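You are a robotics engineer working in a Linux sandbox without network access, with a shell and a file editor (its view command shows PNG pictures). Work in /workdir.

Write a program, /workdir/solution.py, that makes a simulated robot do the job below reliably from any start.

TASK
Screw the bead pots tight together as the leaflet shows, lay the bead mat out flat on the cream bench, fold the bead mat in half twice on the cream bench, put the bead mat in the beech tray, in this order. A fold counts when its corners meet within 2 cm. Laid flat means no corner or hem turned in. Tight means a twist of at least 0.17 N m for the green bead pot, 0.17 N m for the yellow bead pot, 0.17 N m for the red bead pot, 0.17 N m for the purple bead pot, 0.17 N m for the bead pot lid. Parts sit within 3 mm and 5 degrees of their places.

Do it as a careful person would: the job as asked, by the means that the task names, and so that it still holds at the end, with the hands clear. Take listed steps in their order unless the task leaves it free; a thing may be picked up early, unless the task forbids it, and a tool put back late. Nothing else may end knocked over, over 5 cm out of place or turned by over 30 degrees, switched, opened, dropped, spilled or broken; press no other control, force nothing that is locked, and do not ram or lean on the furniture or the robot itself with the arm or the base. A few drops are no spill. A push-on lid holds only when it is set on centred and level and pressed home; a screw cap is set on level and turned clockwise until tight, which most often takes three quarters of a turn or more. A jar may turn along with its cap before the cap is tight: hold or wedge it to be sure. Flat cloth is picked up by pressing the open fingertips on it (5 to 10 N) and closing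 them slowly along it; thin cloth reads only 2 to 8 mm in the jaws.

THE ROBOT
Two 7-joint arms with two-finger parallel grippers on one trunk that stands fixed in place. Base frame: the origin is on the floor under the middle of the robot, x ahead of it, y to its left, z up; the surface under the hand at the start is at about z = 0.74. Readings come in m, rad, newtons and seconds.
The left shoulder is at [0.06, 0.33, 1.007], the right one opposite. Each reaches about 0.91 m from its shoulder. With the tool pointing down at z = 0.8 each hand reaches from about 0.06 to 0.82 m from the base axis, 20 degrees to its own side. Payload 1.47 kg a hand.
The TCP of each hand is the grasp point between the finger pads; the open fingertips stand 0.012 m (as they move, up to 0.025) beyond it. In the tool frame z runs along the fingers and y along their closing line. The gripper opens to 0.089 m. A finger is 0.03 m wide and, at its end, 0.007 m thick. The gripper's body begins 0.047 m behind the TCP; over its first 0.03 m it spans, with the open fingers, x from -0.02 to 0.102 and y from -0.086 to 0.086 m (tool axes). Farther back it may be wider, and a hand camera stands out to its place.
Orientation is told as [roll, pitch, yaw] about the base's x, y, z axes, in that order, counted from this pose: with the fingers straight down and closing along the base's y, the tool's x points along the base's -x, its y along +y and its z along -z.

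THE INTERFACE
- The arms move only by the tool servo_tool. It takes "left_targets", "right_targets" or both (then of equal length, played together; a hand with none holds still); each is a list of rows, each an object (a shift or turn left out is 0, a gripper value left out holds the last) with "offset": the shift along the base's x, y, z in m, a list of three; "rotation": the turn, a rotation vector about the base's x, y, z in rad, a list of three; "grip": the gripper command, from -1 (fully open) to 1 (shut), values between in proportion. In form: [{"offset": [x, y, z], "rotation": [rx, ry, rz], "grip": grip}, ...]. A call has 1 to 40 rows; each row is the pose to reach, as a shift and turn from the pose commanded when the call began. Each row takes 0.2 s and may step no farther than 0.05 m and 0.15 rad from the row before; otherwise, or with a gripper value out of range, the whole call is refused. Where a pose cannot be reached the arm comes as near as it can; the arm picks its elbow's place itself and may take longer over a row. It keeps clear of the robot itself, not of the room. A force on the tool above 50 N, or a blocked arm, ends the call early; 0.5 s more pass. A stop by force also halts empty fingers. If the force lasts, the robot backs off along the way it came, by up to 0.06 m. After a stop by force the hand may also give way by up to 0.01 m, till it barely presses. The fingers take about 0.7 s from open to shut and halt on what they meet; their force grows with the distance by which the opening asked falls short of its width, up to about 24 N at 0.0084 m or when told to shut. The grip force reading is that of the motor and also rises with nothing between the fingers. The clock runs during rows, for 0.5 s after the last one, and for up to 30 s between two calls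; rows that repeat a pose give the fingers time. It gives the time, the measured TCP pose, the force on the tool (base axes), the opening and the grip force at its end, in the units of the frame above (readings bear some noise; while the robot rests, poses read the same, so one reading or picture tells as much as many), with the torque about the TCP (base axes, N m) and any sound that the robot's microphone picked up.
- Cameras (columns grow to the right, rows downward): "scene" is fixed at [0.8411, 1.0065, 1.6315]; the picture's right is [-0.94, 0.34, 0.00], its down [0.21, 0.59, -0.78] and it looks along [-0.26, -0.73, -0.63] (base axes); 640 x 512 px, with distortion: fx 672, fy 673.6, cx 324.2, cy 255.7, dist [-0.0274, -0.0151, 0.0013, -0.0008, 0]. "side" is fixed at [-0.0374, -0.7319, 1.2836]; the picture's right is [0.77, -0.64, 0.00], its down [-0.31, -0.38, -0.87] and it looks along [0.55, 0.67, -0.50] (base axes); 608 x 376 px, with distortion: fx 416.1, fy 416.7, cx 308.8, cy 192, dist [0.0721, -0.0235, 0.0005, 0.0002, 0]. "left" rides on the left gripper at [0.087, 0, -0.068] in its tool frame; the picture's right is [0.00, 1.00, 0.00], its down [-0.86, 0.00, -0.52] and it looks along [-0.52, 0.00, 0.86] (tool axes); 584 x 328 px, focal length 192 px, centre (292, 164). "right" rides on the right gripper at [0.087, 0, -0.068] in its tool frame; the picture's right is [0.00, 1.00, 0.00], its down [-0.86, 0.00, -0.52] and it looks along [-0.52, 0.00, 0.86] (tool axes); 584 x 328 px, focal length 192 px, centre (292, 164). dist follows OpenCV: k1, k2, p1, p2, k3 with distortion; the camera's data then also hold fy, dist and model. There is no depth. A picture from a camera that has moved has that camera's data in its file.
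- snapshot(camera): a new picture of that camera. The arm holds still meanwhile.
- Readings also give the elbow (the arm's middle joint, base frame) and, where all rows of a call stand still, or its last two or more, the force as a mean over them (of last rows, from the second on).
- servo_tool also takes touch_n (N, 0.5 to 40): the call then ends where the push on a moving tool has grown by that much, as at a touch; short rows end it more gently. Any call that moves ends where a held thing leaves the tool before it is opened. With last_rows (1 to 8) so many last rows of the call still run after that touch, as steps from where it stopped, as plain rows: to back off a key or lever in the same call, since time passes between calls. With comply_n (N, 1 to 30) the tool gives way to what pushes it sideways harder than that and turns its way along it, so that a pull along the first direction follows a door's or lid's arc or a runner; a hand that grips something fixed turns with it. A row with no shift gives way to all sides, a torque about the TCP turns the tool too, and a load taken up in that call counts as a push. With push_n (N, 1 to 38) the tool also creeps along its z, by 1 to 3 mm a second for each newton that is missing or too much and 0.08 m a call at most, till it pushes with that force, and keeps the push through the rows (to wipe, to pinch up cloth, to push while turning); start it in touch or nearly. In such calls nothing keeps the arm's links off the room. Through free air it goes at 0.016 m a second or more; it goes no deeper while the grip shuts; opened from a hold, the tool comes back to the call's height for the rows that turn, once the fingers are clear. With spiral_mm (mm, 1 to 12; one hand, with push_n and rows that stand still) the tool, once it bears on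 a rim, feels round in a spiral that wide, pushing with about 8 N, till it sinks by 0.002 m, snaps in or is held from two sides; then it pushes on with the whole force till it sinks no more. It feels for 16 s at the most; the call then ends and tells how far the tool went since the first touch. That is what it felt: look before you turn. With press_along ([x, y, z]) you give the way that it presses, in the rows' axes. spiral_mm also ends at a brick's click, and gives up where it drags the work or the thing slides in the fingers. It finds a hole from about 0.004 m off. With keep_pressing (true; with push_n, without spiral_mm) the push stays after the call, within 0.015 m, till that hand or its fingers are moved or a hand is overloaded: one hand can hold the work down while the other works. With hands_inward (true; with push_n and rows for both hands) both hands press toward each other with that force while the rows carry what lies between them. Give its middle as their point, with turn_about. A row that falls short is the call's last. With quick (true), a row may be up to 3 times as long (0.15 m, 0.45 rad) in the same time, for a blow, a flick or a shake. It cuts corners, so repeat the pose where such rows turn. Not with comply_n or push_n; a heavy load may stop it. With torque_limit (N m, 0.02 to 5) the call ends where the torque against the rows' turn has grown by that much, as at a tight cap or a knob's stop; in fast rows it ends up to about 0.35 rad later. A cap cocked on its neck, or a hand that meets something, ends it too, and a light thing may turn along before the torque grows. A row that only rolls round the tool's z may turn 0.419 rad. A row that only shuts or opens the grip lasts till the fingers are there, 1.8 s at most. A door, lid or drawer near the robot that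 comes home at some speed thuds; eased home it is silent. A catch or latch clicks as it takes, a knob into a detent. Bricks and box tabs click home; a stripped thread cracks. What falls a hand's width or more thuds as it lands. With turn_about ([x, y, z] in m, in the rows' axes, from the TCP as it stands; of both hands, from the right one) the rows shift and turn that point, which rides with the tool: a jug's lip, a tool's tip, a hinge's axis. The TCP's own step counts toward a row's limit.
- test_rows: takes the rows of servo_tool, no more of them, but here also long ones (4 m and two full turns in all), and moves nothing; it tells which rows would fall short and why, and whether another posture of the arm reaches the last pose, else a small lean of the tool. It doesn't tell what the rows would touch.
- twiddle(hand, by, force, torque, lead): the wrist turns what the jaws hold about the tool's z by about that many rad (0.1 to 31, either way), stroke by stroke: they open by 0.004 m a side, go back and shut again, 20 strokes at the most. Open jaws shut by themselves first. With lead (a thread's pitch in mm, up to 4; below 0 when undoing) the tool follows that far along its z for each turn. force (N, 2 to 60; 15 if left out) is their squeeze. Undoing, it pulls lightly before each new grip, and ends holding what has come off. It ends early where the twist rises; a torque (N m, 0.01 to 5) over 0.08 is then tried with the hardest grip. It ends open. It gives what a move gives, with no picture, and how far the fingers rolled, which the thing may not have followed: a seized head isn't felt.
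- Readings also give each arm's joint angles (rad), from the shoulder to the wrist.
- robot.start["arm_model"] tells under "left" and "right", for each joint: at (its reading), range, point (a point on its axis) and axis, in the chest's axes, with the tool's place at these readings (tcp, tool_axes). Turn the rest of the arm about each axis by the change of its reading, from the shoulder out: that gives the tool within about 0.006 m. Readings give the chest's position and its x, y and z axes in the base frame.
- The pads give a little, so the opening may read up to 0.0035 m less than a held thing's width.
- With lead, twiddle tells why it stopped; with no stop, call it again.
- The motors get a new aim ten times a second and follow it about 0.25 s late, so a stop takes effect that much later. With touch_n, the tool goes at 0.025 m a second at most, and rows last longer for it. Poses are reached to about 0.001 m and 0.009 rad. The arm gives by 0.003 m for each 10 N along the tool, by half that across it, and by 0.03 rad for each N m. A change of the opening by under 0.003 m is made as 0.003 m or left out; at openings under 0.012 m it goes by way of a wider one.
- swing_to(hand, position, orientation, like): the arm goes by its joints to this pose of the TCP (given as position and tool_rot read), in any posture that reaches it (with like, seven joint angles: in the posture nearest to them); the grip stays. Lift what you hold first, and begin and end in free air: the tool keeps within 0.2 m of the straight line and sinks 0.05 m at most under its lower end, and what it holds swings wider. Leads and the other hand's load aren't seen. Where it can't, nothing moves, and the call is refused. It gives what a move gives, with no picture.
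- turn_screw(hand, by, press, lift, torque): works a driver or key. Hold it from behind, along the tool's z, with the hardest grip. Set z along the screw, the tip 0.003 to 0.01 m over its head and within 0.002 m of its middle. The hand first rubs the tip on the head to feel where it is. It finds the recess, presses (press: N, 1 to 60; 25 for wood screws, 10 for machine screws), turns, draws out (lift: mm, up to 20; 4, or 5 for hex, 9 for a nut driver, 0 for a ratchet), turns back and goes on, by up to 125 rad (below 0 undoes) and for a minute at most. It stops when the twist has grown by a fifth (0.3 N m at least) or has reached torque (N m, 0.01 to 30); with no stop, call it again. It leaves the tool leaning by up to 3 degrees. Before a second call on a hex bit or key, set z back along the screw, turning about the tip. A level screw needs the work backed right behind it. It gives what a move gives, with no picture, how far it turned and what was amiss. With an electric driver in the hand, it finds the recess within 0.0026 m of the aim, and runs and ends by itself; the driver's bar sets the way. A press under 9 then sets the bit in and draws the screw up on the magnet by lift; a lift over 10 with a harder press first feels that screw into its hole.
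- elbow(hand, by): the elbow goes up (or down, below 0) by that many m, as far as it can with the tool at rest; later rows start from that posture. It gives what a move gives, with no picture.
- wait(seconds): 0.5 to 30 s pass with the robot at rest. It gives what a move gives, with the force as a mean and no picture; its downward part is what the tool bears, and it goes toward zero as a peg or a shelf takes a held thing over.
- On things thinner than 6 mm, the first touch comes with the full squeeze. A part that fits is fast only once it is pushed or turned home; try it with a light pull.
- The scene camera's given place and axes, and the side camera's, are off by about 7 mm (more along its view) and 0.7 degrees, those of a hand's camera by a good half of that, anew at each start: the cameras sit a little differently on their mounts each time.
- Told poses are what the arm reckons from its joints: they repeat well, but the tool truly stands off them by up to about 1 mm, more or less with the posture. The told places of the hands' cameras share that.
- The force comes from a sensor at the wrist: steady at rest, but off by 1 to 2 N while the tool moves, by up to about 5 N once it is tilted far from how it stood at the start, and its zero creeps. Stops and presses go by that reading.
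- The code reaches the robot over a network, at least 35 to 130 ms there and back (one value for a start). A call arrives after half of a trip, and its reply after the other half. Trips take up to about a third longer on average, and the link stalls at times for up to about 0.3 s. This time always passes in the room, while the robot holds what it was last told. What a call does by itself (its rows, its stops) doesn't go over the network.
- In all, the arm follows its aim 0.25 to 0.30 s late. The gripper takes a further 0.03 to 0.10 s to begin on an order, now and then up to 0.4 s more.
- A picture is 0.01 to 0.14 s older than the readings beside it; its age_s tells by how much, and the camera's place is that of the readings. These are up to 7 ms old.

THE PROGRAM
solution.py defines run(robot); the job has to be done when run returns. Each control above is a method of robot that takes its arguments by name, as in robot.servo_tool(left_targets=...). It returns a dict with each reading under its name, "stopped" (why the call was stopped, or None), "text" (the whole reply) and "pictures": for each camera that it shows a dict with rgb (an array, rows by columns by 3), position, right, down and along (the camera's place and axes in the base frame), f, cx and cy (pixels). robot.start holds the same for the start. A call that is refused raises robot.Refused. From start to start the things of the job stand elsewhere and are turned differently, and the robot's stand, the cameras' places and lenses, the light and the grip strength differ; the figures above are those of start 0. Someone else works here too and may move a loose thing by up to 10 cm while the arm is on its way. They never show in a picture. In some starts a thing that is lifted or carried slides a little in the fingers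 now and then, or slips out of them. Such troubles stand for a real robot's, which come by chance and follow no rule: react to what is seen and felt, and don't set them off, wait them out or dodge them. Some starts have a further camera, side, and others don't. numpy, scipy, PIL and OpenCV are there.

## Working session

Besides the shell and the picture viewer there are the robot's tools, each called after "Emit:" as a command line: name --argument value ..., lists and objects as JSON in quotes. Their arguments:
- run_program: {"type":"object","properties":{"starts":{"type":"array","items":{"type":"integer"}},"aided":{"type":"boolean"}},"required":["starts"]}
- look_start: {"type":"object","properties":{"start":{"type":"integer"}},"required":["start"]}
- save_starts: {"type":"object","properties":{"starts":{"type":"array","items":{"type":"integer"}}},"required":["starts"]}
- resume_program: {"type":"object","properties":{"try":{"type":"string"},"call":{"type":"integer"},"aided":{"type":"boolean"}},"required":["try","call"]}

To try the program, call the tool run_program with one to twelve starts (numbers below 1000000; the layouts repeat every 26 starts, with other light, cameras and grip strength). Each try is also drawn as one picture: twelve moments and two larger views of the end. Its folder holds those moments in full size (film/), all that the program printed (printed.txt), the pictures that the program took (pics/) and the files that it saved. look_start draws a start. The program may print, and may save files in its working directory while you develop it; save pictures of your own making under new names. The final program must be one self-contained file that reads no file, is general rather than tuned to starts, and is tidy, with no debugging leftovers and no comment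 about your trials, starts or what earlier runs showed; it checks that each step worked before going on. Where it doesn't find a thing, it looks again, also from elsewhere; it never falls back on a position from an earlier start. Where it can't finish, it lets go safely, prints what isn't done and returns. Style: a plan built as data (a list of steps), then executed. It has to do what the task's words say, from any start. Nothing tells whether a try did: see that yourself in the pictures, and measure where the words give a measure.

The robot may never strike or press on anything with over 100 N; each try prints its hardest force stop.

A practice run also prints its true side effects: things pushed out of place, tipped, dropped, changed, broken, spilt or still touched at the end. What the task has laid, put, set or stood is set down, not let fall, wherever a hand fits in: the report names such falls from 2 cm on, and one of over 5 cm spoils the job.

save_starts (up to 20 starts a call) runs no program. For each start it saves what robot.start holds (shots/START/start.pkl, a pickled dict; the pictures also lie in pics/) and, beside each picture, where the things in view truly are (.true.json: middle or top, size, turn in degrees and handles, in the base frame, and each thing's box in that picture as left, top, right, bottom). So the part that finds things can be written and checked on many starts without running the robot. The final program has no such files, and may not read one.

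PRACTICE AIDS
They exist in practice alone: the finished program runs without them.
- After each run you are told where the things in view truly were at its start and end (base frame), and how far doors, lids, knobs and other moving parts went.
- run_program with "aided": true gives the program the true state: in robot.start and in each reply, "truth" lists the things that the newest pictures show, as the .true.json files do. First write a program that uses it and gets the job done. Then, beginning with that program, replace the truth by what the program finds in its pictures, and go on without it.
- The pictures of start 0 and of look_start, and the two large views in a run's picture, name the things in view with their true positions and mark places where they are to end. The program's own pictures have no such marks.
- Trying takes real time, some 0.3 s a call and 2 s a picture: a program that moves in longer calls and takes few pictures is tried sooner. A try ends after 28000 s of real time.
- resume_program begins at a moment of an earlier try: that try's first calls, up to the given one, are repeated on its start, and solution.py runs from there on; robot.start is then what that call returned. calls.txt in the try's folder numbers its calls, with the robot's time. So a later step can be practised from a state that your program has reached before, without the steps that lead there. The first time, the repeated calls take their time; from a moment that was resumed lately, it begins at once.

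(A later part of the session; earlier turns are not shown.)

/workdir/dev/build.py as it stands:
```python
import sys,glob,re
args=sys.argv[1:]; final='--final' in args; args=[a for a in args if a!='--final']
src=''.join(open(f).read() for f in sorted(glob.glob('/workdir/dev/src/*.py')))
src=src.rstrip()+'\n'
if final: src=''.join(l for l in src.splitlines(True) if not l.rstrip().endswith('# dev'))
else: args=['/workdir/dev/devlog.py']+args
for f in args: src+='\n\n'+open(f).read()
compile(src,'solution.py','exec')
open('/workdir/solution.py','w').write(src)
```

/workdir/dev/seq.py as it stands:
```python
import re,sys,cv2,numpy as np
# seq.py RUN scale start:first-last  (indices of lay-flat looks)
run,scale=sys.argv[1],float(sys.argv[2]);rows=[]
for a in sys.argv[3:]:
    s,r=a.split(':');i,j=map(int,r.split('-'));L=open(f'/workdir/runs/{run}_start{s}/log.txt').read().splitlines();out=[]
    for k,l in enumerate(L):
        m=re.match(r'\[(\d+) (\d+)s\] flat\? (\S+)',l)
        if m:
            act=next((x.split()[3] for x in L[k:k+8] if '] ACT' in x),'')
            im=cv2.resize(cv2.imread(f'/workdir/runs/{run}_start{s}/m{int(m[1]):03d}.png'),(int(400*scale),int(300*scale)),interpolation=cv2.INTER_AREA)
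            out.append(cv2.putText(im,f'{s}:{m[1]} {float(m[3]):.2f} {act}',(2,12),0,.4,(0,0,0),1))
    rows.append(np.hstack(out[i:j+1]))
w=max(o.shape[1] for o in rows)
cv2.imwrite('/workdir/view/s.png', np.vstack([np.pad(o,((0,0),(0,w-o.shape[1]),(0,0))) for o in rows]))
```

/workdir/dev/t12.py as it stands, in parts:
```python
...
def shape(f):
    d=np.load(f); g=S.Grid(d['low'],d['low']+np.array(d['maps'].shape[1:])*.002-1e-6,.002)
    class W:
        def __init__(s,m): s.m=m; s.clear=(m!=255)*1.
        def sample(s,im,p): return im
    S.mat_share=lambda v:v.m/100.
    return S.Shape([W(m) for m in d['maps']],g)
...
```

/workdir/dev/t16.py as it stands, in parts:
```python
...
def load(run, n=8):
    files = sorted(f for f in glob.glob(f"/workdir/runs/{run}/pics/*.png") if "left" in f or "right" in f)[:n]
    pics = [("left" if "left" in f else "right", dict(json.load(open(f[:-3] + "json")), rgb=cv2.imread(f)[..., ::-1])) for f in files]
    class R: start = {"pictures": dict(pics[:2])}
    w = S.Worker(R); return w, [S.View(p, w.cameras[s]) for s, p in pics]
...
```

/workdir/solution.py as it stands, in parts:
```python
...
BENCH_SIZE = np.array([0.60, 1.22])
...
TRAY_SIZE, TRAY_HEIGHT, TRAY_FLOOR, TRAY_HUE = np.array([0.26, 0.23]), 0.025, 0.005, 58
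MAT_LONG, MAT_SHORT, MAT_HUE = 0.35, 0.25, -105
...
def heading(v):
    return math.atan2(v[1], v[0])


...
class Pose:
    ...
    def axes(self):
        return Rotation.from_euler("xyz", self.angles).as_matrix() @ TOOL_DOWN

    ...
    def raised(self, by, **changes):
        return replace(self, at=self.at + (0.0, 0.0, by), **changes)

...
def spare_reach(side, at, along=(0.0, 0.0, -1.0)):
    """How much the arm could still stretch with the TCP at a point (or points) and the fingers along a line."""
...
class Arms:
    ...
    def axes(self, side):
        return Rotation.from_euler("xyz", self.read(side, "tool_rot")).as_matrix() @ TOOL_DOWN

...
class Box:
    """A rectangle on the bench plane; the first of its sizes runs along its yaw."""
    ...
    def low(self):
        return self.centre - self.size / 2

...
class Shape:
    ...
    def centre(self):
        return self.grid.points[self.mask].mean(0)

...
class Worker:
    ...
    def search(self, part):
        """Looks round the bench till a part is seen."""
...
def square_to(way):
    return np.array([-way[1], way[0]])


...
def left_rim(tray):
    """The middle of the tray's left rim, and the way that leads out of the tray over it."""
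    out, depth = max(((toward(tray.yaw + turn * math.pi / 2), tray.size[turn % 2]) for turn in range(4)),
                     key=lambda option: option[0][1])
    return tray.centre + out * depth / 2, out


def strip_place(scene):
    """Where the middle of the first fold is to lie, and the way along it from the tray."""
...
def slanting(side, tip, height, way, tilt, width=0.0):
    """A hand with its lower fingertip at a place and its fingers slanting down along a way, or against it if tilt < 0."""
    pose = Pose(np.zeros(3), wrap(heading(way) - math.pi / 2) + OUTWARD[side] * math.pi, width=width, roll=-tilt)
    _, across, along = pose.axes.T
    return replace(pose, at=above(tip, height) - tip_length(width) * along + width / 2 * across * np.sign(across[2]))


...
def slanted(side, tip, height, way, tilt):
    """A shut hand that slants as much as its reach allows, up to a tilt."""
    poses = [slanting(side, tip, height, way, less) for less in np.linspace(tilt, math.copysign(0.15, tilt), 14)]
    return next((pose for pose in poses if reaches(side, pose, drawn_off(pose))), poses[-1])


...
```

View /workdir/view/s.png

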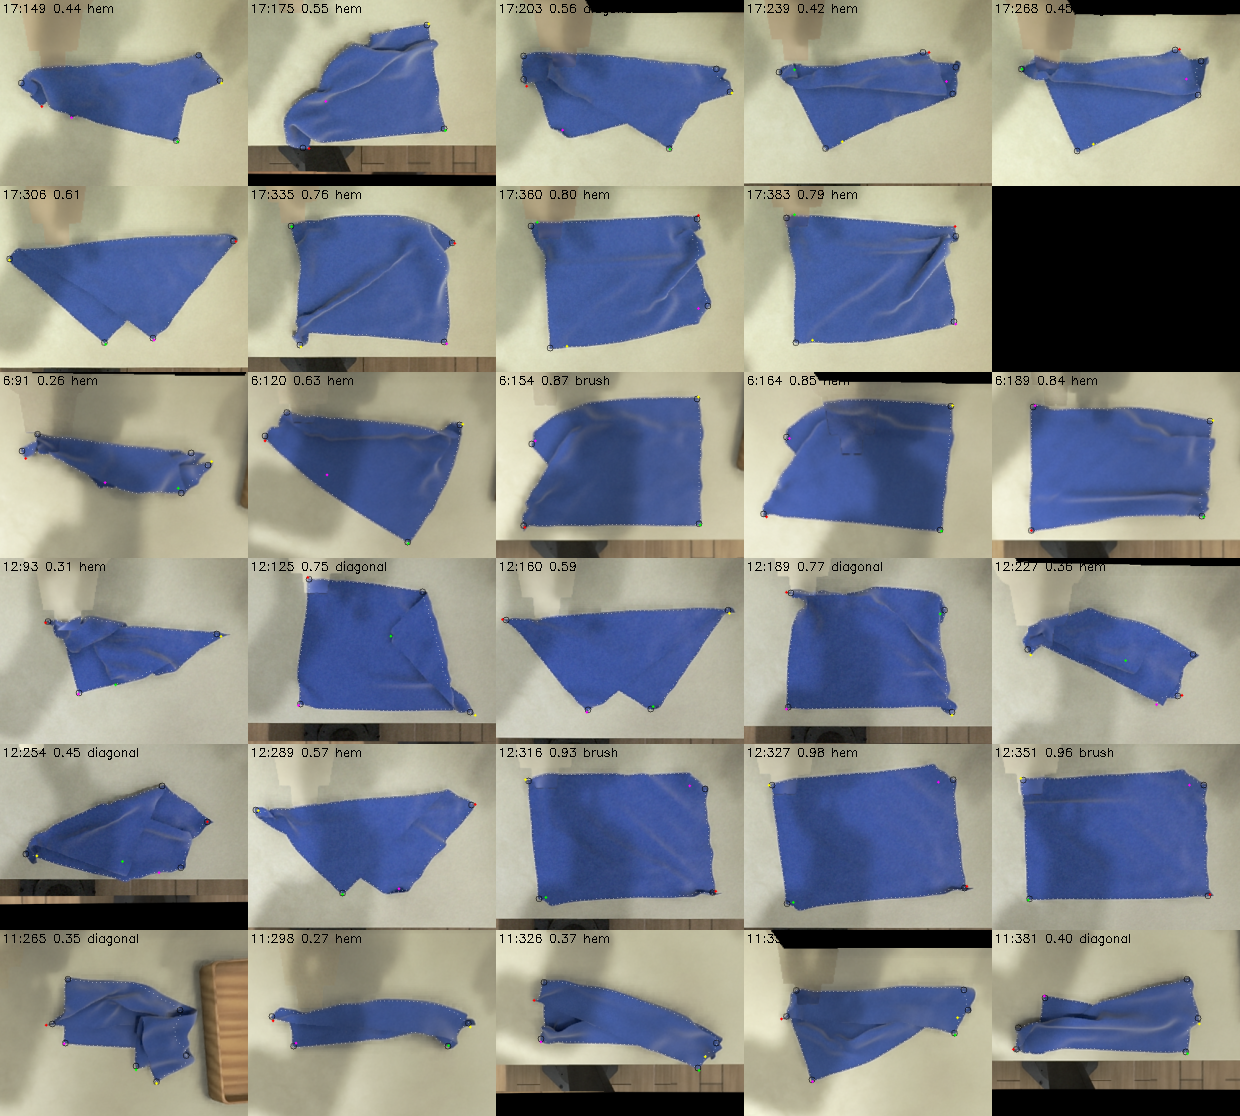

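```bash
cd /workdir/dev; grep -n "quick" *.py x/*.py src/*.py | cut -c1-200; cat src/10_motion.py | sed -n 1,235p
```

```text
x/a1.py:8:    quick(a, sides, [(0, 0, .12), Z] * 3 + [Z] * 2); side_shot(robot, "vertical", at)
x/a1.py:9:    quick(a, sides, [(.07, 0, 0), (-.07, 0, 0)] * 3 + [Z] * 3); side_shot(robot, "x fast", at)
x/a1.py:10:    quick(a, sides, [(0, 0, 0), (.12, 0, .04), (0, 0, 0), (-.12, 0, .04)] * 2 + [Z] * 3); side_shot(robot, "x slow", at)
x/a1.py:11:    quick(a, sides, [(0, 0, .14), (0, 0, .14), Z, Z] * 3); side_shot(robot, "vertical 2", at)
x/lib.py:8:def quick(a, sides, offs, rots=None):
x/lib.py:10:    return a.call("servo_tool", quick=True, **{s + "_targets": [{"offset": list(map(float, o)), "rotation": list(map(float, r))} for o, r in zip(offs, rots)] for s in sides})
# ---------------------------------------------------------------- moving the arms

TOOL_DOWN = np.diag([-1.0, 1.0, -1.0])
REACH_MARGIN = 0.012
USUAL_POSTURE = {"left": [1.3, -0.45, -0.9, 2.2, -0.4, 1.2, -2.55], "right": [1.2, -0.25, -0.7, 2.2, -0.2, 1.2, -2.55]}


@dataclass(frozen=True)
class Pose:
    """A place of the TCP. Yaw is not wrapped; a positive pitch raises the hand's camera."""
    at: np.ndarray
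    yaw: float
    pitch: float = 0.0
    width: float = None
    roll: float = 0.0

    @property
    def angles(self):
        return np.array([self.roll, self.pitch, self.yaw])

    @property
    def axes(self):
        return Rotation.from_euler("xyz", self.angles).as_matrix() @ TOOL_DOWN

    @property
    def height(self):
        return float(self.at[2] - BENCH_Z)

    def raised(self, by, **changes):
        return replace(self, at=self.at + (0.0, 0.0, by), **changes)

    def over(self, xy, height=None, **changes):
        return replace(self, at=above(xy, self.height if height is None else height), **changes)

    def steps_to(self, goal, step, turn):
        roll, _, yaw = goal.angles - self.angles
        steepest = max(abs(math.sin(pose.pitch)) for pose in (self, goal))
        angle = math.sqrt(dist(self.angles, goal.angles) ** 2 + 2 * abs(roll * yaw) * steepest)
        return max(1, math.ceil(dist(self.at, goal.at) / step), math.ceil(angle / turn))

    def blend(self, goal, count):
        """Evenly spaced poses on the way to the goal, which is the last of them."""
        shares = np.arange(1, count + 1)[:, None] / count
        return [Pose(at, yaw, pitch, goal.width, roll) for at, (roll, pitch, yaw) in
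                zip(self.at + shares * (goal.at - self.at), self.angles + shares * (goal.angles - self.angles))]


def tip_length(width):
    """How far the fingertips stand beyond the TCP at an opening."""
    return math.sqrt(0.055 ** 2 - (0.0355 - (FULL_OPENING - width) / 2) ** 2) - 0.030


def grip_value(width):
    return float(np.clip(1 - 2 * width / FULL_OPENING, -1, 1))


def spare_reach(side, at, along=(0.0, 0.0, -1.0)):
    """How much the arm could still stretch with the TCP at a point (or points) and the fingers along a line."""
    along = np.asarray(along)
    out = at - 0.247 * along - SHOULDER[side]
    across = out - (out * along).sum(-1, keepdims=True) * along
    across /= np.maximum(np.linalg.norm(across, axis=-1, keepdims=True), 1e-6)
    return 0.645 - np.linalg.norm(out - 0.076 * across, axis=-1)


def reaches(side, *poses, margin=REACH_MARGIN):
    return all(spare_reach(side, pose.at, pose.axes[:, 2]) > margin for pose in poses)


def leaned(side, pose, margin=REACH_MARGIN):
    """An upright pose, with the fingers leaning away from the shoulder as far as the reach demands."""
    ahead = toward(bearing(side, pose.at) - pose.yaw)
    for lean in np.sin(np.arange(0.0, 1.1, 0.05)):
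        roll = math.asin(lean * ahead[1])
        leaning = replace(pose, roll=roll, pitch=-math.asin(lean * ahead[0] / math.cos(roll)))
        if reaches(side, leaning, margin=margin):
            break
    return leaning


def bearing(side, xy):
    return heading(np.asarray(xy)[:2] - SHOULDER[side][:2])


def yaw_range(side, xy):
    """The yaws that the wrist takes with ease over a place, lowest first."""
    ahead = bearing(side, xy)
    ends = ahead + OUTWARD[side] * np.array([0.0, 5.5])
    return float(ends.min()), float(ends.max())


def yaws_like(side, xy, yaw, period=math.tau):
    low, high = yaw_range(side, xy)
    first = low + (yaw - low) % period
    return [float(y) for y in np.arange(first, high + 1e-9, period)]


class Arms:
    """The robot's controls in terms of absolute poses."""

    def __init__(self, robot):
        self.robot = robot
        self.now = robot.start

    def call(self, control, **arguments):
        """Runs a control; returns why it ended early, if it did."""
        self.now = getattr(self.robot, control)(**arguments)
        return self.now["stopped"] or ("out of reach" if "out of reach" in self.now["text"] else None)

    def read(self, side, name):
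        return np.array(self.now[f"{side}_{name}"], float)

    def at(self, side):
        return self.read(side, "position")

    def opening(self, side):
        return float(self.read(side, "opening"))

    def axes(self, side):
        return Rotation.from_euler("xyz", self.read(side, "tool_rot")).as_matrix() @ TOOL_DOWN

    def pose(self, side):
        roll, pitch, yaw = self.read(side, "tool_rot")
        rough = OUTWARD[side] * (self.read(side, "joint angles")[6] + math.pi)
        return Pose(self.at(side), rough + wrap(yaw - rough), pitch, None, roll)

    def sampled(self, paths, step):
        """The paths of one or both hands, cut into rows of equal count."""
        last = {side: self.pose(side) for side in paths}
        rows = {side: [] for side in paths}
        for leg in zip(*paths.values()):
            goals = dict(zip(paths, leg))
            count = max(last[side].steps_to(goal, step, 0.135) for side, goal in goals.items())
            for side, goal in goals.items():
                rows[side] += last[side].blend(goal, count)
            last = goals
        return rows

    def follow(self, paths, step=0.04, settle=0, **options):
        """Moves through lists of poses, {side: [pose, ...]}; returns why it stopped early, if so."""
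        rows = {side: poses + poses[-1:] * settle for side, poses in self.sampled(paths, step).items()}
        origin = {side: (self.at(side), self.axes(side)) for side in rows}
        while any(rows.values()):
            count = min(self.rows_in_call(poses, origin[side][1]) for side, poses in rows.items())
            targets = {f"{side}_targets": [self.row(pose, *origin[side]) for pose in poses[:count]]
                       for side, poses in rows.items()}
            stopped = self.call("servo_tool", **targets, **options)
            origin = {side: (poses[count - 1].at, poses[count - 1].axes) for side, poses in rows.items()}
            rows = {side: poses[count:] for side, poses in rows.items()}
            if stopped:
                return stopped
        return None

    @staticmethod
    def rows_in_call(poses, axes):
        turns = [Rotation.from_matrix(pose.axes @ axes.T).magnitude() for pose in poses[:40]]
        return next((i for i, turn in enumerate(turns) if turn > 2.95), len(turns))

    @staticmethod
    def row(pose, at, axes):
        row = {"offset": (pose.at - at).tolist(),
               "rotation": Rotation.from_matrix(pose.axes @ axes.T).as_rotvec().tolist()}
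        if pose.width is not None:
            row["grip"] = grip_value(pose.width)
        return row

    def persist(self, paths, step, settle=0, upright=True):
        """Follows paths; where an arm falls short it goes on with its fingers leaning farther, and at last unturned."""
        for margin in (REACH_MARGIN, 0.035, 0.06, 0.08):
            leader = next(iter(paths))
            stations = [self.at(leader), *(pose.at for pose in paths[leader])]
            stopped = self.follow({side: [leaned(side, pose, margin) if upright else pose for pose in poses]
                                   for side, poses in paths.items()}, step, settle)
            if stopped != "out of reach":
                return stopped
            if all(dist(self.at(side), poses[-1].at) < 0.012 for side, poses in paths.items()):
                return None
            leg = np.argmin([dist(a, self.at(leader)) + dist(self.at(leader), b) - dist(a, b)
                             for a, b in zip(stations, stations[1:])])
            paths = {side: [replace(pose, yaw=self.pose(side).yaw) if margin > REACH_MARGIN else pose
                            for pose in poses[leg:]] for side, poses in paths.items()}
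        return stopped

    def go(self, side, *poses, **options):
        return self.follow({side: list(poses)}, **options)

    def go_exactly(self, side, pose, step=0.02):
        stopped = self.go(side, pose, step=step, settle=1)
        if not stopped and dist(self.at(side), pose.at) > 0.0005:
            stopped = self.go(side, pose, settle=1)
        return stopped

    def rows(self, side, rows, **options):
        return self.call("servo_tool", **{f"{side}_targets": rows}, **options)

    def grip(self, side, width):
        self.rows(side, [{"grip": grip_value(width)}])
        return self.opening(side)

    def roll(self, angles, step=0.4, settle=0, **options):
        """Turns upright tools on the spot, {side: angle}, anticlockwise from above if positive."""
        count = max(1, math.ceil(max(map(abs, angles.values())) / step))
        shares = np.minimum(np.arange(1, count + settle + 1) / count, 1)
        return self.call("servo_tool", **{f"{side}_targets": [{"rotation": [0, 0, angle * share]} for share in shares]
                                          for side, angle in angles.items()}, **options)

    def weigh(self, side):
        """The downward pull on a hand at rest."""
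        self.rows(side, [{}] * 4)
        return -float(self.read(side, "ft_force")[2])

    def awkward(self, side):
        """Whether the arm stands mirrored or with its elbow locked straight."""
        joints = self.read(side, "joint angles")
        return joints[3] < 0.25 or abs(wrap(joints[0] - USUAL_POSTURE[side][0])) > 1.9

    def raise_elbow(self, side):
        """Lifts the elbow if it has sagged to one side of the line from the shoulder to the hand."""
        ahead = toward(bearing(side, self.at(side) - 0.247 * self.axes(side)[:, 2]))
        elbow = self.read(side, "elbow") - SHOULDER[side]
        if abs(ahead[0] * elbow[1] - ahead[1] * elbow[0]) > 0.14:
            note("   elbow", side, self.read(side, "elbow"), self.read(side, "joint angles"))  # dev
            self.call("elbow", hand=side, by=max(0.28 - elbow[2], 0.02))
            note("   elbow", side, self.read(side, "elbow"), self.read(side, "joint angles"))  # dev

    def resettle(self, side, at):
        self.call("swing_to", hand=side, position=list(at), orientation=[0.0, 0.0, 0.0], like=USUAL_POSTURE[side])

    def ease(self, side):
        """Takes a push back, so that the arm no longer springs."""
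        for _ in range(3):
            if self.read(side, "ft_force")[2] > 2.5:
                self.rows(side, [{}] * 3, push_n=1)
```

```bash
cd /workdir/dev; python3 build.py >/dev/null; cat > /tmp/r.py <<'E'
import sys,json,glob; sys.path.insert(0,'/workdir')
from solution import *
for s in range(26):
    T={}
    for f in glob.glob(f'/workdir/shots/{s}/**/*.true.json',recursive=True):
        d=json.load(open(f)); d=d if isinstance(d,list) else d.get('things',d.get('truth'))
        for t in d: T[t['name']+('/top' if 'top' in t else '')]=t
    b=Box(np.array(T['cream bench/top']['top'][:2]),BENCH_SIZE); t=T['beech tray']
    tray=Box(np.array(t['centre'][:2]),TRAY_SIZE,math.radians(t['yaw']+90))
    class S: pass
    sc=S(); sc.bench=b; sc.tray=tray
    mid,along=strip_place(sc); rim,out=left_rim(tray)
    sq=square_to(along)
    edge=mid-MAT_LONG/2*along+(0.115-0.05)*sq
    res=[]
    for tilt in (0.98,0.85,0.7):
        p=slanting('right',edge-0.015*along,0.0122,along,tilt,0.05)
        res.append([round(1000*float(spare_reach('right',q.at,q.axes[:,2]))) for q in (p,p.raised(0.04),p.raised(0.08))])
    e=tray.centre-0.07*out+square_to(out)*np.clip(tray.centre[0]-0.52,0,0.03)
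    print(s,'x0',round(b.low[0],2),'tray',tray.centre.round(2),round(math.degrees(heading(out))-90),'edge',edge.round(2),res,'end tilt',round(-slanted('right',e,0.024,out,0.8).roll,2))
E
python3 /tmp/r.py; grep -B8 -A6 "SETBACK" /workdir/runs/077_start13/log.txt | cut -c1-170 | grep -v "mat area" | head -40
```

```text
0 x0 0.34 tray [ 0.49 -0.33] 4 edge [ 0.5  -0.25] [[243, 247, 248], [254, 257, 256], [265, 266, 262]] end tilt 0.8
1 x0 0.39 tray [ 0.56 -0.38] 5 edge [ 0.55 -0.3 ] [[175, 179, 179], [188, 190, 189], [202, 202, 198]] end tilt 0.8
[206 413s] travel right [([0.64, -0.428, 0.9], -0.2)]
[207 416s]    travel end [ 0.316 -0.39   1.147] [-0.278  0.908  0.241  0.871 -0.164  1.772 -3.07 ]
[209 417s] end overhang 0.025 held 0.0166 rim b30/15 t27/27
[209 417s] travel right [([0.571, -0.44, 0.866], -3.2)]
[210 423s]    travel end [ 0.2528 -0.441   1.2051] [-0.508  0.668 -0.059  1.58   0.824  1.567 -0.841]
[214 428s] closeup open 0.47 top 36 d01,23,03,12,02,13 [319, 310, 7, 9, 314, 315] [[530,-74,10],[521,-393,13],[524,-388,6],[534,-78,6]]
[216 430s] scooped right 0.0 [ 0.6 -0.1 -0.1] L[-4,4,4]R[-3,-5,7][[534,-78,6],[524,-388,6]] rim b-4/6 t1/13
[216 430s] SETBACK the end of the bead mat could not be taken
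[218 432s] STEP lay the bead mat out flat
[218 432s] travel right [([0.618, -0.264, 0.99], 0.0)]
[220 439s]    travel end [ 0.272 -0.343  1.215] [-0.168  0.632  0.443  1.115 -0.19   1.724 -2.909]
[222 440s] flat? 0.485 [ 28. 123.  18. 126.] 10 [0 0 0 0]
[222 440s] hems [(0.54, [53.0, -7.0], [52.0, -39.0]), (0.96, [65.0, -8.0], [52.0, -39.0])]
--
[377 728s]    travel end [ 0.32   -0.3698  1.1459] [-0.211  0.915  0.298  0.869 -0.208  1.778 -3.054]
[379 730s] end overhang 0.0254 held 0.0223 rim b32/23 t27/28
[379 730s] travel left [([0.3, 0.4, 0.97], 0.9)]
[380 733s]    travel end [-0.09    0.2251  1.2411] [-0.55  -0.836  0.209  2.691  0.169  1.276 -2.7  ]
[380 733s] travel right [([0.571, -0.393, 0.866], -3.2)]
[381 739s]    travel end [ 0.248  -0.42    1.2199] [-0.431  0.597 -0.056  1.7    0.871  1.492 -0.846]
[385 744s] closeup open 0.47 top 37 d01,23,03,12,02,13 [308, 311, 3, 5, 310, 310] [[535,-29,2],[522,-337,9],[525,-339,6],[538,-28,1]]
[387 746s] scooped right 0.0 [0.7 0.3 0.8] L[-3,-1,1]R[-3,1,3][[538,-28,1],[525,-339,6]] rim b-4/6 t-5/9
[387 746s] SETBACK the end of the bead mat could not be taken
[389 748s] STEP lay the bead mat out flat
[389 748s] travel right [([0.623, -0.335, 0.99], -0.0)]
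[391 755s]    travel end [ 0.2711 -0.358   1.2149] [-0.218  0.627  0.347  1.103 -0.18   1.731 -3.033]
[391 755s] travel left [([0.563, -0.009, 0.99], 0.0)]
[392 758s]    travel end [0.275  0.2621 1.2009] [ 0.152  0.721  0.721  1.082 -0.349  1.599 -2.365]Traceback (most recent call last):
  File "/tmp/r.py", line 8, in <module>
    b=Box(np.array(T['cream bench/top']['top'][:2]),BENCH_SIZE); t=T['beech tray']
                                                                   ~^^^^^^^^^^^^^^
KeyError: 'beech tray'
```

```bash
cd /workdir/dev; cat > /tmp/r.py <<'E'
import sys,json,glob,re; sys.path.insert(0,'/workdir')
from solution import *
trays={}
for f in glob.glob('/workdir/runs/0*_start*/log.txt'):
    s=int(f.split('start')[1].split('/')[0])%26
    for l in open(f):
        m=re.search(r'\] tray \[.*?\] \S+ \[(\S+), (\S+), \S+\] (\S+)',l)
        if m and s not in trays: trays[s]=dict(centre=[float(m[1]),float(m[2])],yaw=float(m[3]))
for s in range(26):
    T={}
    for f in glob.glob(f'/workdir/shots/{s}/**/*.true.json',recursive=True):
        d=json.load(open(f)); d=d if isinstance(d,list) else d.get('things',d.get('truth'))
        for t in d: T[t['name']+('/top' if 'top' in t else '')]=t
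    t=T.get('beech tray') or trays.get(s)
    if not t or 'cream bench/top' not in T: print(s,'?'); continue
    b=Box(np.array(T['cream bench/top']['top'][:2]),BENCH_SIZE)
    tray=Box(np.array(t['centre'][:2]),TRAY_SIZE,math.radians(t['yaw']+90))
    class S: pass
    sc=S(); sc.bench=b; sc.tray=tray
    mid,along=strip_place(sc); rim,out=left_rim(tray)
    sq=square_to(along)
    edge=mid-MAT_LONG/2*along+(0.115-0.05)*sq
    res=[]
    for tilt in (0.98,0.8):
        p=slanting('right',edge-0.015*along,0.0122,along,tilt,0.05)
        res.append([round(1000*float(spare_reach('right',q.at,q.axes[:,2]))) for q in (p,p.raised(0.08))])
    e=tray.centre-0.07*out+square_to(out)*np.clip(tray.centre[0]-0.52,0,0.03)
    print(s,'x0',round(b.low[0],2),'tray',tray.centre.round(2),round(math.degrees(heading(out))-90),'edge',edge.round(2),res,'end tilt',round(-slanted('right',e,0.024,out,0.8).roll,2))
E
python3 /tmp/r.py; grep -B8 -A1 "SETBACK" /workdir/runs/077_start3/log.txt | cut -c1-170 | grep -v "mat area" | head -12
```

```text
0 x0 0.34 tray [ 0.49 -0.33] 4 edge [ 0.5  -0.25] [[243, 248], [258, 258]] end tilt 0.8
1 x0 0.39 tray [ 0.56 -0.38] 5 edge [ 0.55 -0.3 ] [[175, 179], [193, 192]] end tilt 0.8
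2 x0 0.39 tray [ 0.6  -0.34] 8 edge [ 0.56 -0.26] [[178, 182], [194, 193]] end tilt 0.8
3 x0 0.39 tray [ 0.65 -0.58] 18 edge [ 0.57 -0.51] [[24, 25], [54, 51]] end tilt 0.15
4 x0 0.39 tray [ 0.59 -0.39] 18 edge [ 0.57 -0.31] [[131, 134], [152, 151]] end tilt 0.8
5 x0 0.39 tray [ 0.54 -0.4 ] 8 edge [ 0.56 -0.31] [[159, 163], [179, 178]] end tilt 0.8
6 x0 0.29 tray [ 0.52 -0.37] -11 edge [ 0.48 -0.27] [[283, 290], [298, 298]] end tilt 0.8
7 x0 0.24 tray [ 0.44 -0.53] -5 edge [ 0.39 -0.44] [[242, 244], [273, 269]] end tilt 0.8
8 x0 0.29 tray [ 0.44 -0.41] 8 edge [ 0.46 -0.32] [[246, 249], [269, 267]] end tilt 0.8
9 x0 0.24 tray [ 0.43 -0.57] -9 edge [ 0.39 -0.48] [[221, 223], [253, 248]] end tilt 0.8
10 x0 0.34 tray [ 0.61 -0.44] 6 edge [ 0.54 -0.36] [[156, 159], [178, 177]] end tilt 0.8
11 x0 0.29 tray [ 0.48 -0.38] 4 edge [ 0.45 -0.3 ] [[268, 273], [290, 288]] end tilt 0.8
12 x0 0.39 tray [ 0.66 -0.43] 14 edge [ 0.57 -0.36] [[111, 114], [134, 132]] end tilt 0.45
13 x0 0.39 tray [ 0.62 -0.51] -4 edge [ 0.56 -0.42] [[122, 125], [145, 143]] end tilt 0.8
14 x0 0.29 tray [ 0.44 -0.37] 5 edge [ 0.45 -0.28] [[274, 278], [294, 292]] end tilt 0.8
15 x0 0.34 tray [ 0.6  -0.55] -21 edge [ 0.57 -0.45] [[129, 132], [148, 147]] end tilt 0.8
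16 x0 0.34 tray [ 0.61 -0.48] -3 edge [ 0.56 -0.39] [[144, 148], [165, 164]] end tilt 0.8
17 x0 0.29 tray [ 0.55 -0.53] -6 edge [ 0.5  -0.44] [[163, 166], [188, 186]] end tilt 0.8
18 x0 0.24 tray [0.48 0.02] -19 edge [0.45 0.12] [[269, 284], [256, 264]] end tilt 0.8
19 x0 0.29 tray [ 0.46 -0.41] -14 edge [ 0.43 -0.31] [[315, 321], [334, 333]] end tilt 0.8
20 x0 0.29 tray [ 0.47 -0.5 ] -12 edge [ 0.43 -0.41] [[246, 249], [271, 269]] end tilt 0.8
21 x0 0.24 tray [ 0.52 -0.58] 4 edge [ 0.45 -0.5 ] [[146, 147], [177, 174]] end tilt 0.6
22 x0 0.24 tray [ 0.42 -0.39] 0 edge [ 0.39 -0.3 ] [[321, 326], [345, 342]] end tilt 0.8
23 x0 0.39 tray [ 0.59 -0.41] 16 edge [ 0.57 -0.32] [[130, 133], [152, 150]] end tilt 0.8
24 x0 0.29 tray [ 0.43 -0.36] 3 edge [ 0.45 -0.27] [[282, 287], [301, 300]] end tilt 0.8
25 x0 0.29 tray [ 0.45 -0.44] -7 edge [ 0.43 -0.35] [[274, 278], [297, 295]] end tilt 0.8
[356 700s] travel right [([0.623, -0.517, 0.9], -0.3)]
[357 702s]    travel end [ 0.2819 -0.4269  1.1802] [-0.463  0.778  0.243  1.093 -0.154  1.58  -3.067]
[359 703s] end overhang 0.0279 held 0.0193 rim b25/29 t9/27
[359 703s] travel right [([0.592, -0.525, 0.866], -3.0)]
[360 707s]   ! servo_tool None ['right hand out of reach, approached as far as the arm can: row 13 (row 13: the arm is stretched; short by 0.001 m and 0.052 rad)']
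[360 707s]    travel end [ 0.335  -0.431   1.0591] [-0.354  1.218  0.016  0.365  0.021  2.086 -1.78 ]
[361 708s]   ! servo_tool None ['right hand out of reach, approached as far as the arm can: row 1 (row 1: the arm is stretched; short by 0.005 m and 0.087 rad)']
[361 708s] SETBACK a hand cannot get at the edge of the bead mat
[361 708s] STEP lay the bead mat out flat
```

```bash
cd /workdir/dev; rm -f /workdir/view/s.png; python3 seq.py 073 0.62 6:4-8 17:9-13 4:11-14; cp /workdir/view/s.png /tmp/a.png;  python3 seq.py 077 0.62 23:6-10 2:5-8; python3 -c "
import cv2,numpy as np
a,b=cv2.imread('/tmp/a.png'),cv2.imread('/workdir/view/s.png');w=max(a.shape[1],b.shape[1])
cv2.imwrite('/workdir/view/s.png',np.vstack([np.pad(o,((0,0),(0,w-o.shape[1]),(0,0))) for o in (a,b)]))"
```

```text
(no output)
```

View /workdir/view/s.png

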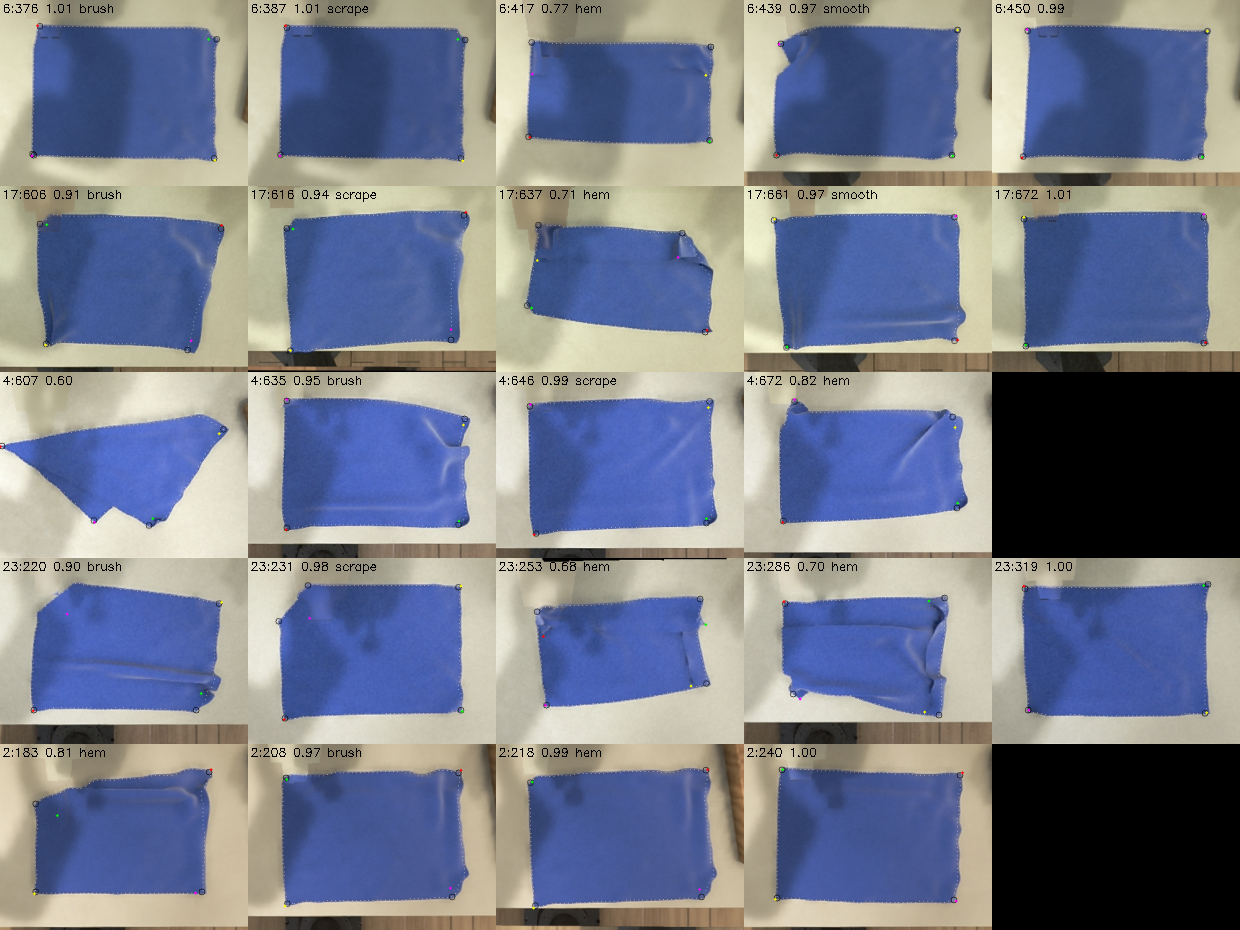

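```bash
cd /workdir/dev; cat > /tmp/st.py <<'E'
import re,glob,numpy as np
rows=[]
for f in sorted(glob.glob('/workdir/runs/0[67]*_start*/log.txt')):
    last=None
    for l in open(f):
        m=re.search(r'mat area (\S+) \S+ open (\S+) top (\d+) d01,23,03,12,02,13 \[(.*?)\]',l)
        if m: last=(float(m[2]),int(m[3]),[int(v) for v in m[4].split(',')])
        m=re.search(r'\[(\d+) \d+s\] flat\? (\S+) \[(.*?)\] (\d+) \[(.*?)\]',l)
        if m and last and float(m[2])>.94:
            d=last[2]; tr=max(350-d[0],350-d[1],250-d[2],250-d[3])
            rows.append((max(map(float,m[3].split())),int(m[4]),int('1' in m[5]),tr,last[0],last[1],float(m[2])))
R=np.array(rows); print(len(R))
for b in (0,1):
  for lo,hi in ((0,8),(9,11),(12,13),(14,15),(16,17),(18,20),(21,25)):
    S=R[(R[:,2]==b)&(R[:,0]>=lo)&(R[:,0]<=hi)]
    print('blunt',b,'lack',lo,hi,' '.join(f'{int(t)}/{int(d)}' for t,d in sorted(zip(S[:,3],S[:,1])))[-210:],len(S))
E
python3 /tmp/st.py
```

```text
291
blunt 0 lack 0 8 -1/3 -1/5 -1/6 -1/6 -1/7 -1/9 0/4 0/6 0/9 0/32 0/38 0/38 1/5 1/5 1/5 1/7 2/5 2/6 2/6 2/7 2/9 3/5 3/6 3/8 3/10 4/5 4/6 4/7 4/8 4/10 4/15 5/6 5/7 5/7 5/8 5/10 5/14 6/32 6/33 7/6 7/7 7/8 7/8 8/9 8/11 9/6 10/5 11/5 49
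blunt 0 lack 9 11 -1/10 2/5 2/5 3/8 3/10 4/5 4/7 4/7 5/6 5/7 5/8 5/9 5/11 5/12 6/5 6/7 6/7 6/8 6/9 6/10 7/6 7/11 8/5 8/11 9/33 9/38 17/9 27
blunt 0 lack 12 13 3/10 5/8 5/13 6/5 6/8 6/19 7/8 8/8 8/9 8/12 9/7 9/11 10/41 11/7 11/9 12/10 13/9 13/12 18/11 242/7 20
blunt 0 lack 14 15 7/6 7/9 8/11 9/8 9/9 9/10 10/7 10/8 12/9 12/13 13/9 13/14 14/10 17/7 19/9 15
blunt 0 lack 16 17 6/6 10/8 10/10 10/22 10/27 11/9 12/8 12/11 12/14 13/14 13/35 14/10 14/15 15/6 18/13 19/9 27/11 29/10 18
blunt 0 lack 18 20 8/11 11/10 13/9 15/9 16/14 17/15 17/16 19/6 21/10 22/18 27/14 28/9 29/9 30/8 35/8 15
blunt 0 lack 21 25 14/10 15/9 15/14 18/8 19/15 20/8 20/10 20/11 20/13 22/16 23/17 29/15 30/7 30/7 30/10 30/11 30/14 31/7 31/8 31/10 31/17 32/8 33/6 33/7 33/8 33/9 33/17 34/7 34/9 34/10 34/14 35/10 36/10 36/17 37/8 37/17 38/9 37
blunt 1 lack 0 8 2/6 7/8 2
blunt 1 lack 9 11 3/8 5/7 7/9 8/11 19/11 5
blunt 1 lack 12 13 7/10 8/11 14/16 3
blunt 1 lack 14 15 12/10 12/18 15/10 17/13 4
blunt 1 lack 16 17 8/9 9/15 15/11 3
blunt 1 lack 18 20 12/10 14/13 15/19 17/13 17/20 18/10 18/19 20/19 23/15 34/12 10
blunt 1 lack 21 25 19/24 20/19 21/17 22/16 24/14 25/17 26/17 27/18 28/15 31/16 32/12 32/14 32/16 38/9 38/9 38/9 38/11 17
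```

```bash
cd /workdir; grep -E "flat\? (0\.9[5-9]|1\.0)[0-9]* \[.*\] (2[5-9]|[3-9][0-9]) \[0 0 0 0\]" runs/0[67]*_start*/log.txt | cut -c6-100 | tail -14; cat dev/src/40_scene.py | sed -n 1,124p; cat dev/x/c4.py dev/x/b4.py
```

```text
067_start3/log.txt:[634 981s] flat? 0.951 [ 4. 14. 18. 35.] 27 [0 0 0 0]
073_start1/log.txt:[440 767s] flat? 0.956 [ 4. -0. 16.  4.] 35 [0 0 0 0]
073_start1/log.txt:[451 785s] flat? 0.969 [ 6. -0.  8.  4.] 32 [0 0 0 0]
073_start1/log.txt:[462 802s] flat? 0.961 [ 6.  2. 10.  6.] 33 [0 0 0 0]
073_start1/log.txt:[473 819s] flat? 0.959 [ 4. -0. 10.  6.] 38 [0 0 0 0]
073_start1/log.txt:[506 882s] flat? 0.985 [ 6.  7. 12.  5.] 41 [0 0 0 0]
073_start1/log.txt:[517 898s] flat? 0.994 [6. 5. 2. 2.] 38 [0 0 0 0]
073_start1/log.txt:[528 916s] flat? 1.004 [ 2.  3.  4. -1.] 38 [0 0 0 0]
073_start16/log.txt:[252 530s] flat? 0.958 [ 6.  2. 16. 12.] 27 [0 0 0 0]
073_start16/log.txt:[274 567s] flat? 0.991 [0. 4. 8. 2.] 33 [0 0 0 0]
073_start16/log.txt:[285 583s] flat? 0.992 [ 4. -0.  4.  4.] 32 [0 0 0 0]
077_start23/log.txt:[127 265s] flat? 0.973 [ 2.  2. -6. 49.] 26 [0 0 0 0]
# ---------------------------------------------------------------- room to move

# Balls that cover a hand, in tool axes: x, y, z, radius, and the share of the opening that adds to y.
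HAND_BALLS = np.array(
    [(x, sign * y, z, radius, sign * 0.5) for sign in (1, -1) for x, y, z, radius in (
        (0.009, 0.005, 0.016, 0.006), (-0.009, 0.005, 0.016, 0.006), (0.008, 0.007, 0.002, 0.009),
        (-0.008, 0.007, 0.002, 0.009), (0.0, 0.014, -0.022, 0.018), (0.0, 0.026, -0.048, 0.020))]
    + [(x, y, -0.072, 0.026, 0.0) for x in (0.04, 0.078) for y in (-0.02, 0.02)]
    + [(0.0, y, -0.075, 0.028, 0.0) for y in (-0.04, 0.0, 0.04)]
    + [(-0.032, y, -0.098, 0.024, 0.0) for y in (-0.015, 0.015)]
    + [(0.0, 0.0, z, 0.047, 0.0) for z in (-0.135, -0.17, -0.21, -0.25)])
MARGIN = 0.014
MAT_HEIGHT = 0.065


def hand_balls(poses, width, hang=0.0):
    """Balls (x, y, z, radius) that cover a hand at each pose, with a round load that hangs so far under it."""
    at = np.array([pose.at for pose in poses])[:, None]
    axes = Rotation.from_euler("xyz", [pose.angles for pose in poses]).as_matrix() @ TOOL_DOWN
    centres = at + (HAND_BALLS[:, :3] + np.outer(HAND_BALLS[:, 4], (0, width, 0))) @ axes.transpose(0, 2, 1)
    radii = HAND_BALLS[:, 3]
    if hang:
        rims = np.array([(*(POT_RADIUS * toward(angle)), -depth) for angle in np.arange(10) * math.tau / 10
                         for depth in np.arange(hang, 0.0, -0.03)])
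        centres, radii = np.concatenate([centres, at + rims], 1), np.concatenate([radii, np.full(len(rims), 0.001)])
    return np.concatenate([centres, np.broadcast_to(radii[:, None], (*centres.shape[:2], 1))], -1)


def apart(balls, others):
    """The gap between each ball of one set and each of another."""
    return np.linalg.norm(balls[..., None, :3] - others[:, :3], axis=-1) - balls[..., 3:] - others[:, 3]


def prism_gap(aside, over):
    """The distance from an upright solid, given that from its side and that from its top."""
    return np.hypot(np.maximum(aside, 0), np.maximum(over, 0)) + np.minimum(np.maximum(aside, over), 0)


class Scene:
    """What is known of the things on the bench. The tower is listed under its lowest part."""

    def __init__(self, bench, leaflet, tray):
        self.bench, self.leaflet, self.tray = bench, leaflet, tray
        self.grid = Grid(bench.low, bench.high, 0.005)
        self.from_mat = np.ones(self.grid.points.shape[:2])
        self.mat_at = bench.centre - (0.1, 0.0)
        self.places = {}
        self.stack = [BLUE]

    def note_mat(self, covered):
        if covered.any():
            self.from_mat = ndimage.distance_transform_edt(~covered) * self.grid.cell
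            self.mat_at = self.grid.points[covered].mean(0)

    def stack_of(self, part):
        return self.stack if part is BLUE else [part]

    def top_of(self, part):
        """The topmost part of what stands in this part's place, and the height of its foot."""
        return levels(self.stack_of(part))[0]

    def height(self, part):
        top, foot = self.top_of(part)
        return foot + top.height

    def gap(self, balls, ignore=None):
        """Each ball's distance from the nearest hard thing."""
        xy, height = balls[..., :2], balls[..., 2] - BENCH_Z
        depth, across = np.moveaxis(self.leaflet.local(xy), -1, 0)
        face = 0.86 * (0.6 * height - depth - LEAFLET_DEPTH / 2)
        gaps = [prism_gap(prism_gap(np.abs(across) - LEAFLET_WIDTH / 2, face), height - LEAFLET_HEIGHT),
                prism_gap(self.tray.outside(xy), height - TRAY_HEIGHT)]
        gaps += [prism_gap(np.linalg.norm(xy - place, axis=-1) - POT_RADIUS, height - self.height(part))
                 for part, place in self.places.items() if part is not ignore]
        return np.min(gaps, axis=0) - balls[..., 3]

    def mat_gap(self, balls):
        aside = self.grid.value(self.from_mat, np.clip(balls[..., :2], self.grid.low, self.grid.points[-1, -1]))
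        return prism_gap(aside, balls[..., 2] - BENCH_Z - MAT_HEIGHT) - balls[..., 3]

    def room(self, xy, ignore=None):
        """How far a place is from other things and from the bench's edge."""
        low = np.concatenate([above(xy, 0.0), np.zeros((*xy.shape[:-1], 1))], -1)
        return np.min([self.gap(low, ignore), self.mat_gap(low), -self.bench.outside(xy)], axis=0)


def ways(start, goal):
    """Lists of poses that lead from one pose to another: straight, or level by way of one point."""
    yield [goal]
    rings = [end.at[:2] + radius * toward(angle) for end, radius in ((goal, 0.11), (goal, 0.17), (start, 0.13))
             for angle in np.arange(10) * math.tau / 10]
    for level in (0.0, 0.035, 0.065, 0.11, 0.17, 0.23):
        level += min(start.height, goal.height)
        first, second = max(level, start.height), max(level, goal.height)
        for via in (start.at[:2], goal.at[:2], *rings):
            for turned in (goal, start):
                yield [start.over(start.at, first), turned.over(via, first), turned.over(via, second),
                       goal.over(goal.at, second), goal]


def way_cost(start, way, loaded):
    """Its length; with a load, the stretches count more the higher they run."""
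    return sum((dist(a.at, b.at) + 0.03 * dist(a.angles, b.angles)) * (1 + loaded * 12 * (a.height + b.height))
               for a, b in zip([start, *way], way))


def route(scene, side, start, goal, width, hang, other):
    """The cheapest way that keeps clear of the things and of the balls of the other hand, or None."""
    def gaps(poses):
        balls = hand_balls(poses, width, hang)
        return np.stack([scene.gap(balls).min(1), scene.mat_gap(balls).min(1), apart(balls, other).min((1, 2)) - 0.02])

    ends = gaps([start, goal])
    for way in sorted(ways(start, goal), key=lambda way: way_cost(start, way, bool(hang))):
        if not all(pose.at[0] > 0.2 and reaches(side, pose) for pose in way[1:-1]):
            continue
        poses = [pose for a, b in zip([start, *way], way) for pose in a.blend(b, a.steps_to(b, 0.015, 0.2))]
        away = np.array([[dist(pose.at, end.at) for pose in poses] for end in (start, goal)])
        needed = np.minimum(MARGIN, (ends[:, :, None] + 0.15 * np.maximum(away - 0.04, 0)).min(1) - 0.002)
        if (gaps(poses) >= needed).all():
            return way
    return None


def check_fold(shape, size):
    over = shape.box.size - size
    note("folded?", (over * 1000).round(1), round(shape.share, 3), round(shape.dents * 1000), layers(), "GAP", gaps())
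    DEV["shape"] = shape
    if gaps() > 55: raise Setback("gross")
def close_views(w, tag, floor):
    box = DEV["shape"].box; along = toward(box.yaw); views = []
    side = "right" if tag.startswith("tray") else "left"
    w.rest(other_side(side))
    for at in (0.085, 0.16):
        xy = box.centre + at * along
        views += look_down(w, {side: xy + (0.02, 0)}, 0.11)
    keep_views(w, tag, views, floor)
def drag(w):
    c = layer_corners(); box = DEV["shape"].box; along = toward(box.yaw)
    d = ((c[0] + c[1] - c[2] - c[3]) / 2)[:2] @ along
    if d < 0.008: return
    stroke(w, {"right": (box.centre + (0.04 - d) * along, (d + 0.002) * along)}, 0.06, 3)
    shape = see_mat(w, 0.009); note("dragged", round(d * 1000), layers(), "GAP", gaps()); DEV["shape"] = shape
    close_views(w, "tray2", .005)
def _fold(w): fold_across(w); close_views(w, "bench", 0.)
def _put(w): put_in_tray(w); close_views(w, "tray", .005)
PLAN[-2] = replace(PLAN[-2], action=_fold); PLAN[-1] = replace(PLAN[-1], action=_put)
def MAIN(robot):
    DEV["cap"] = 780
    w = bed(robot)
    while True:
        carry_out(w, PLAN[-4:])
        if DEV["t"] > 500: break
```

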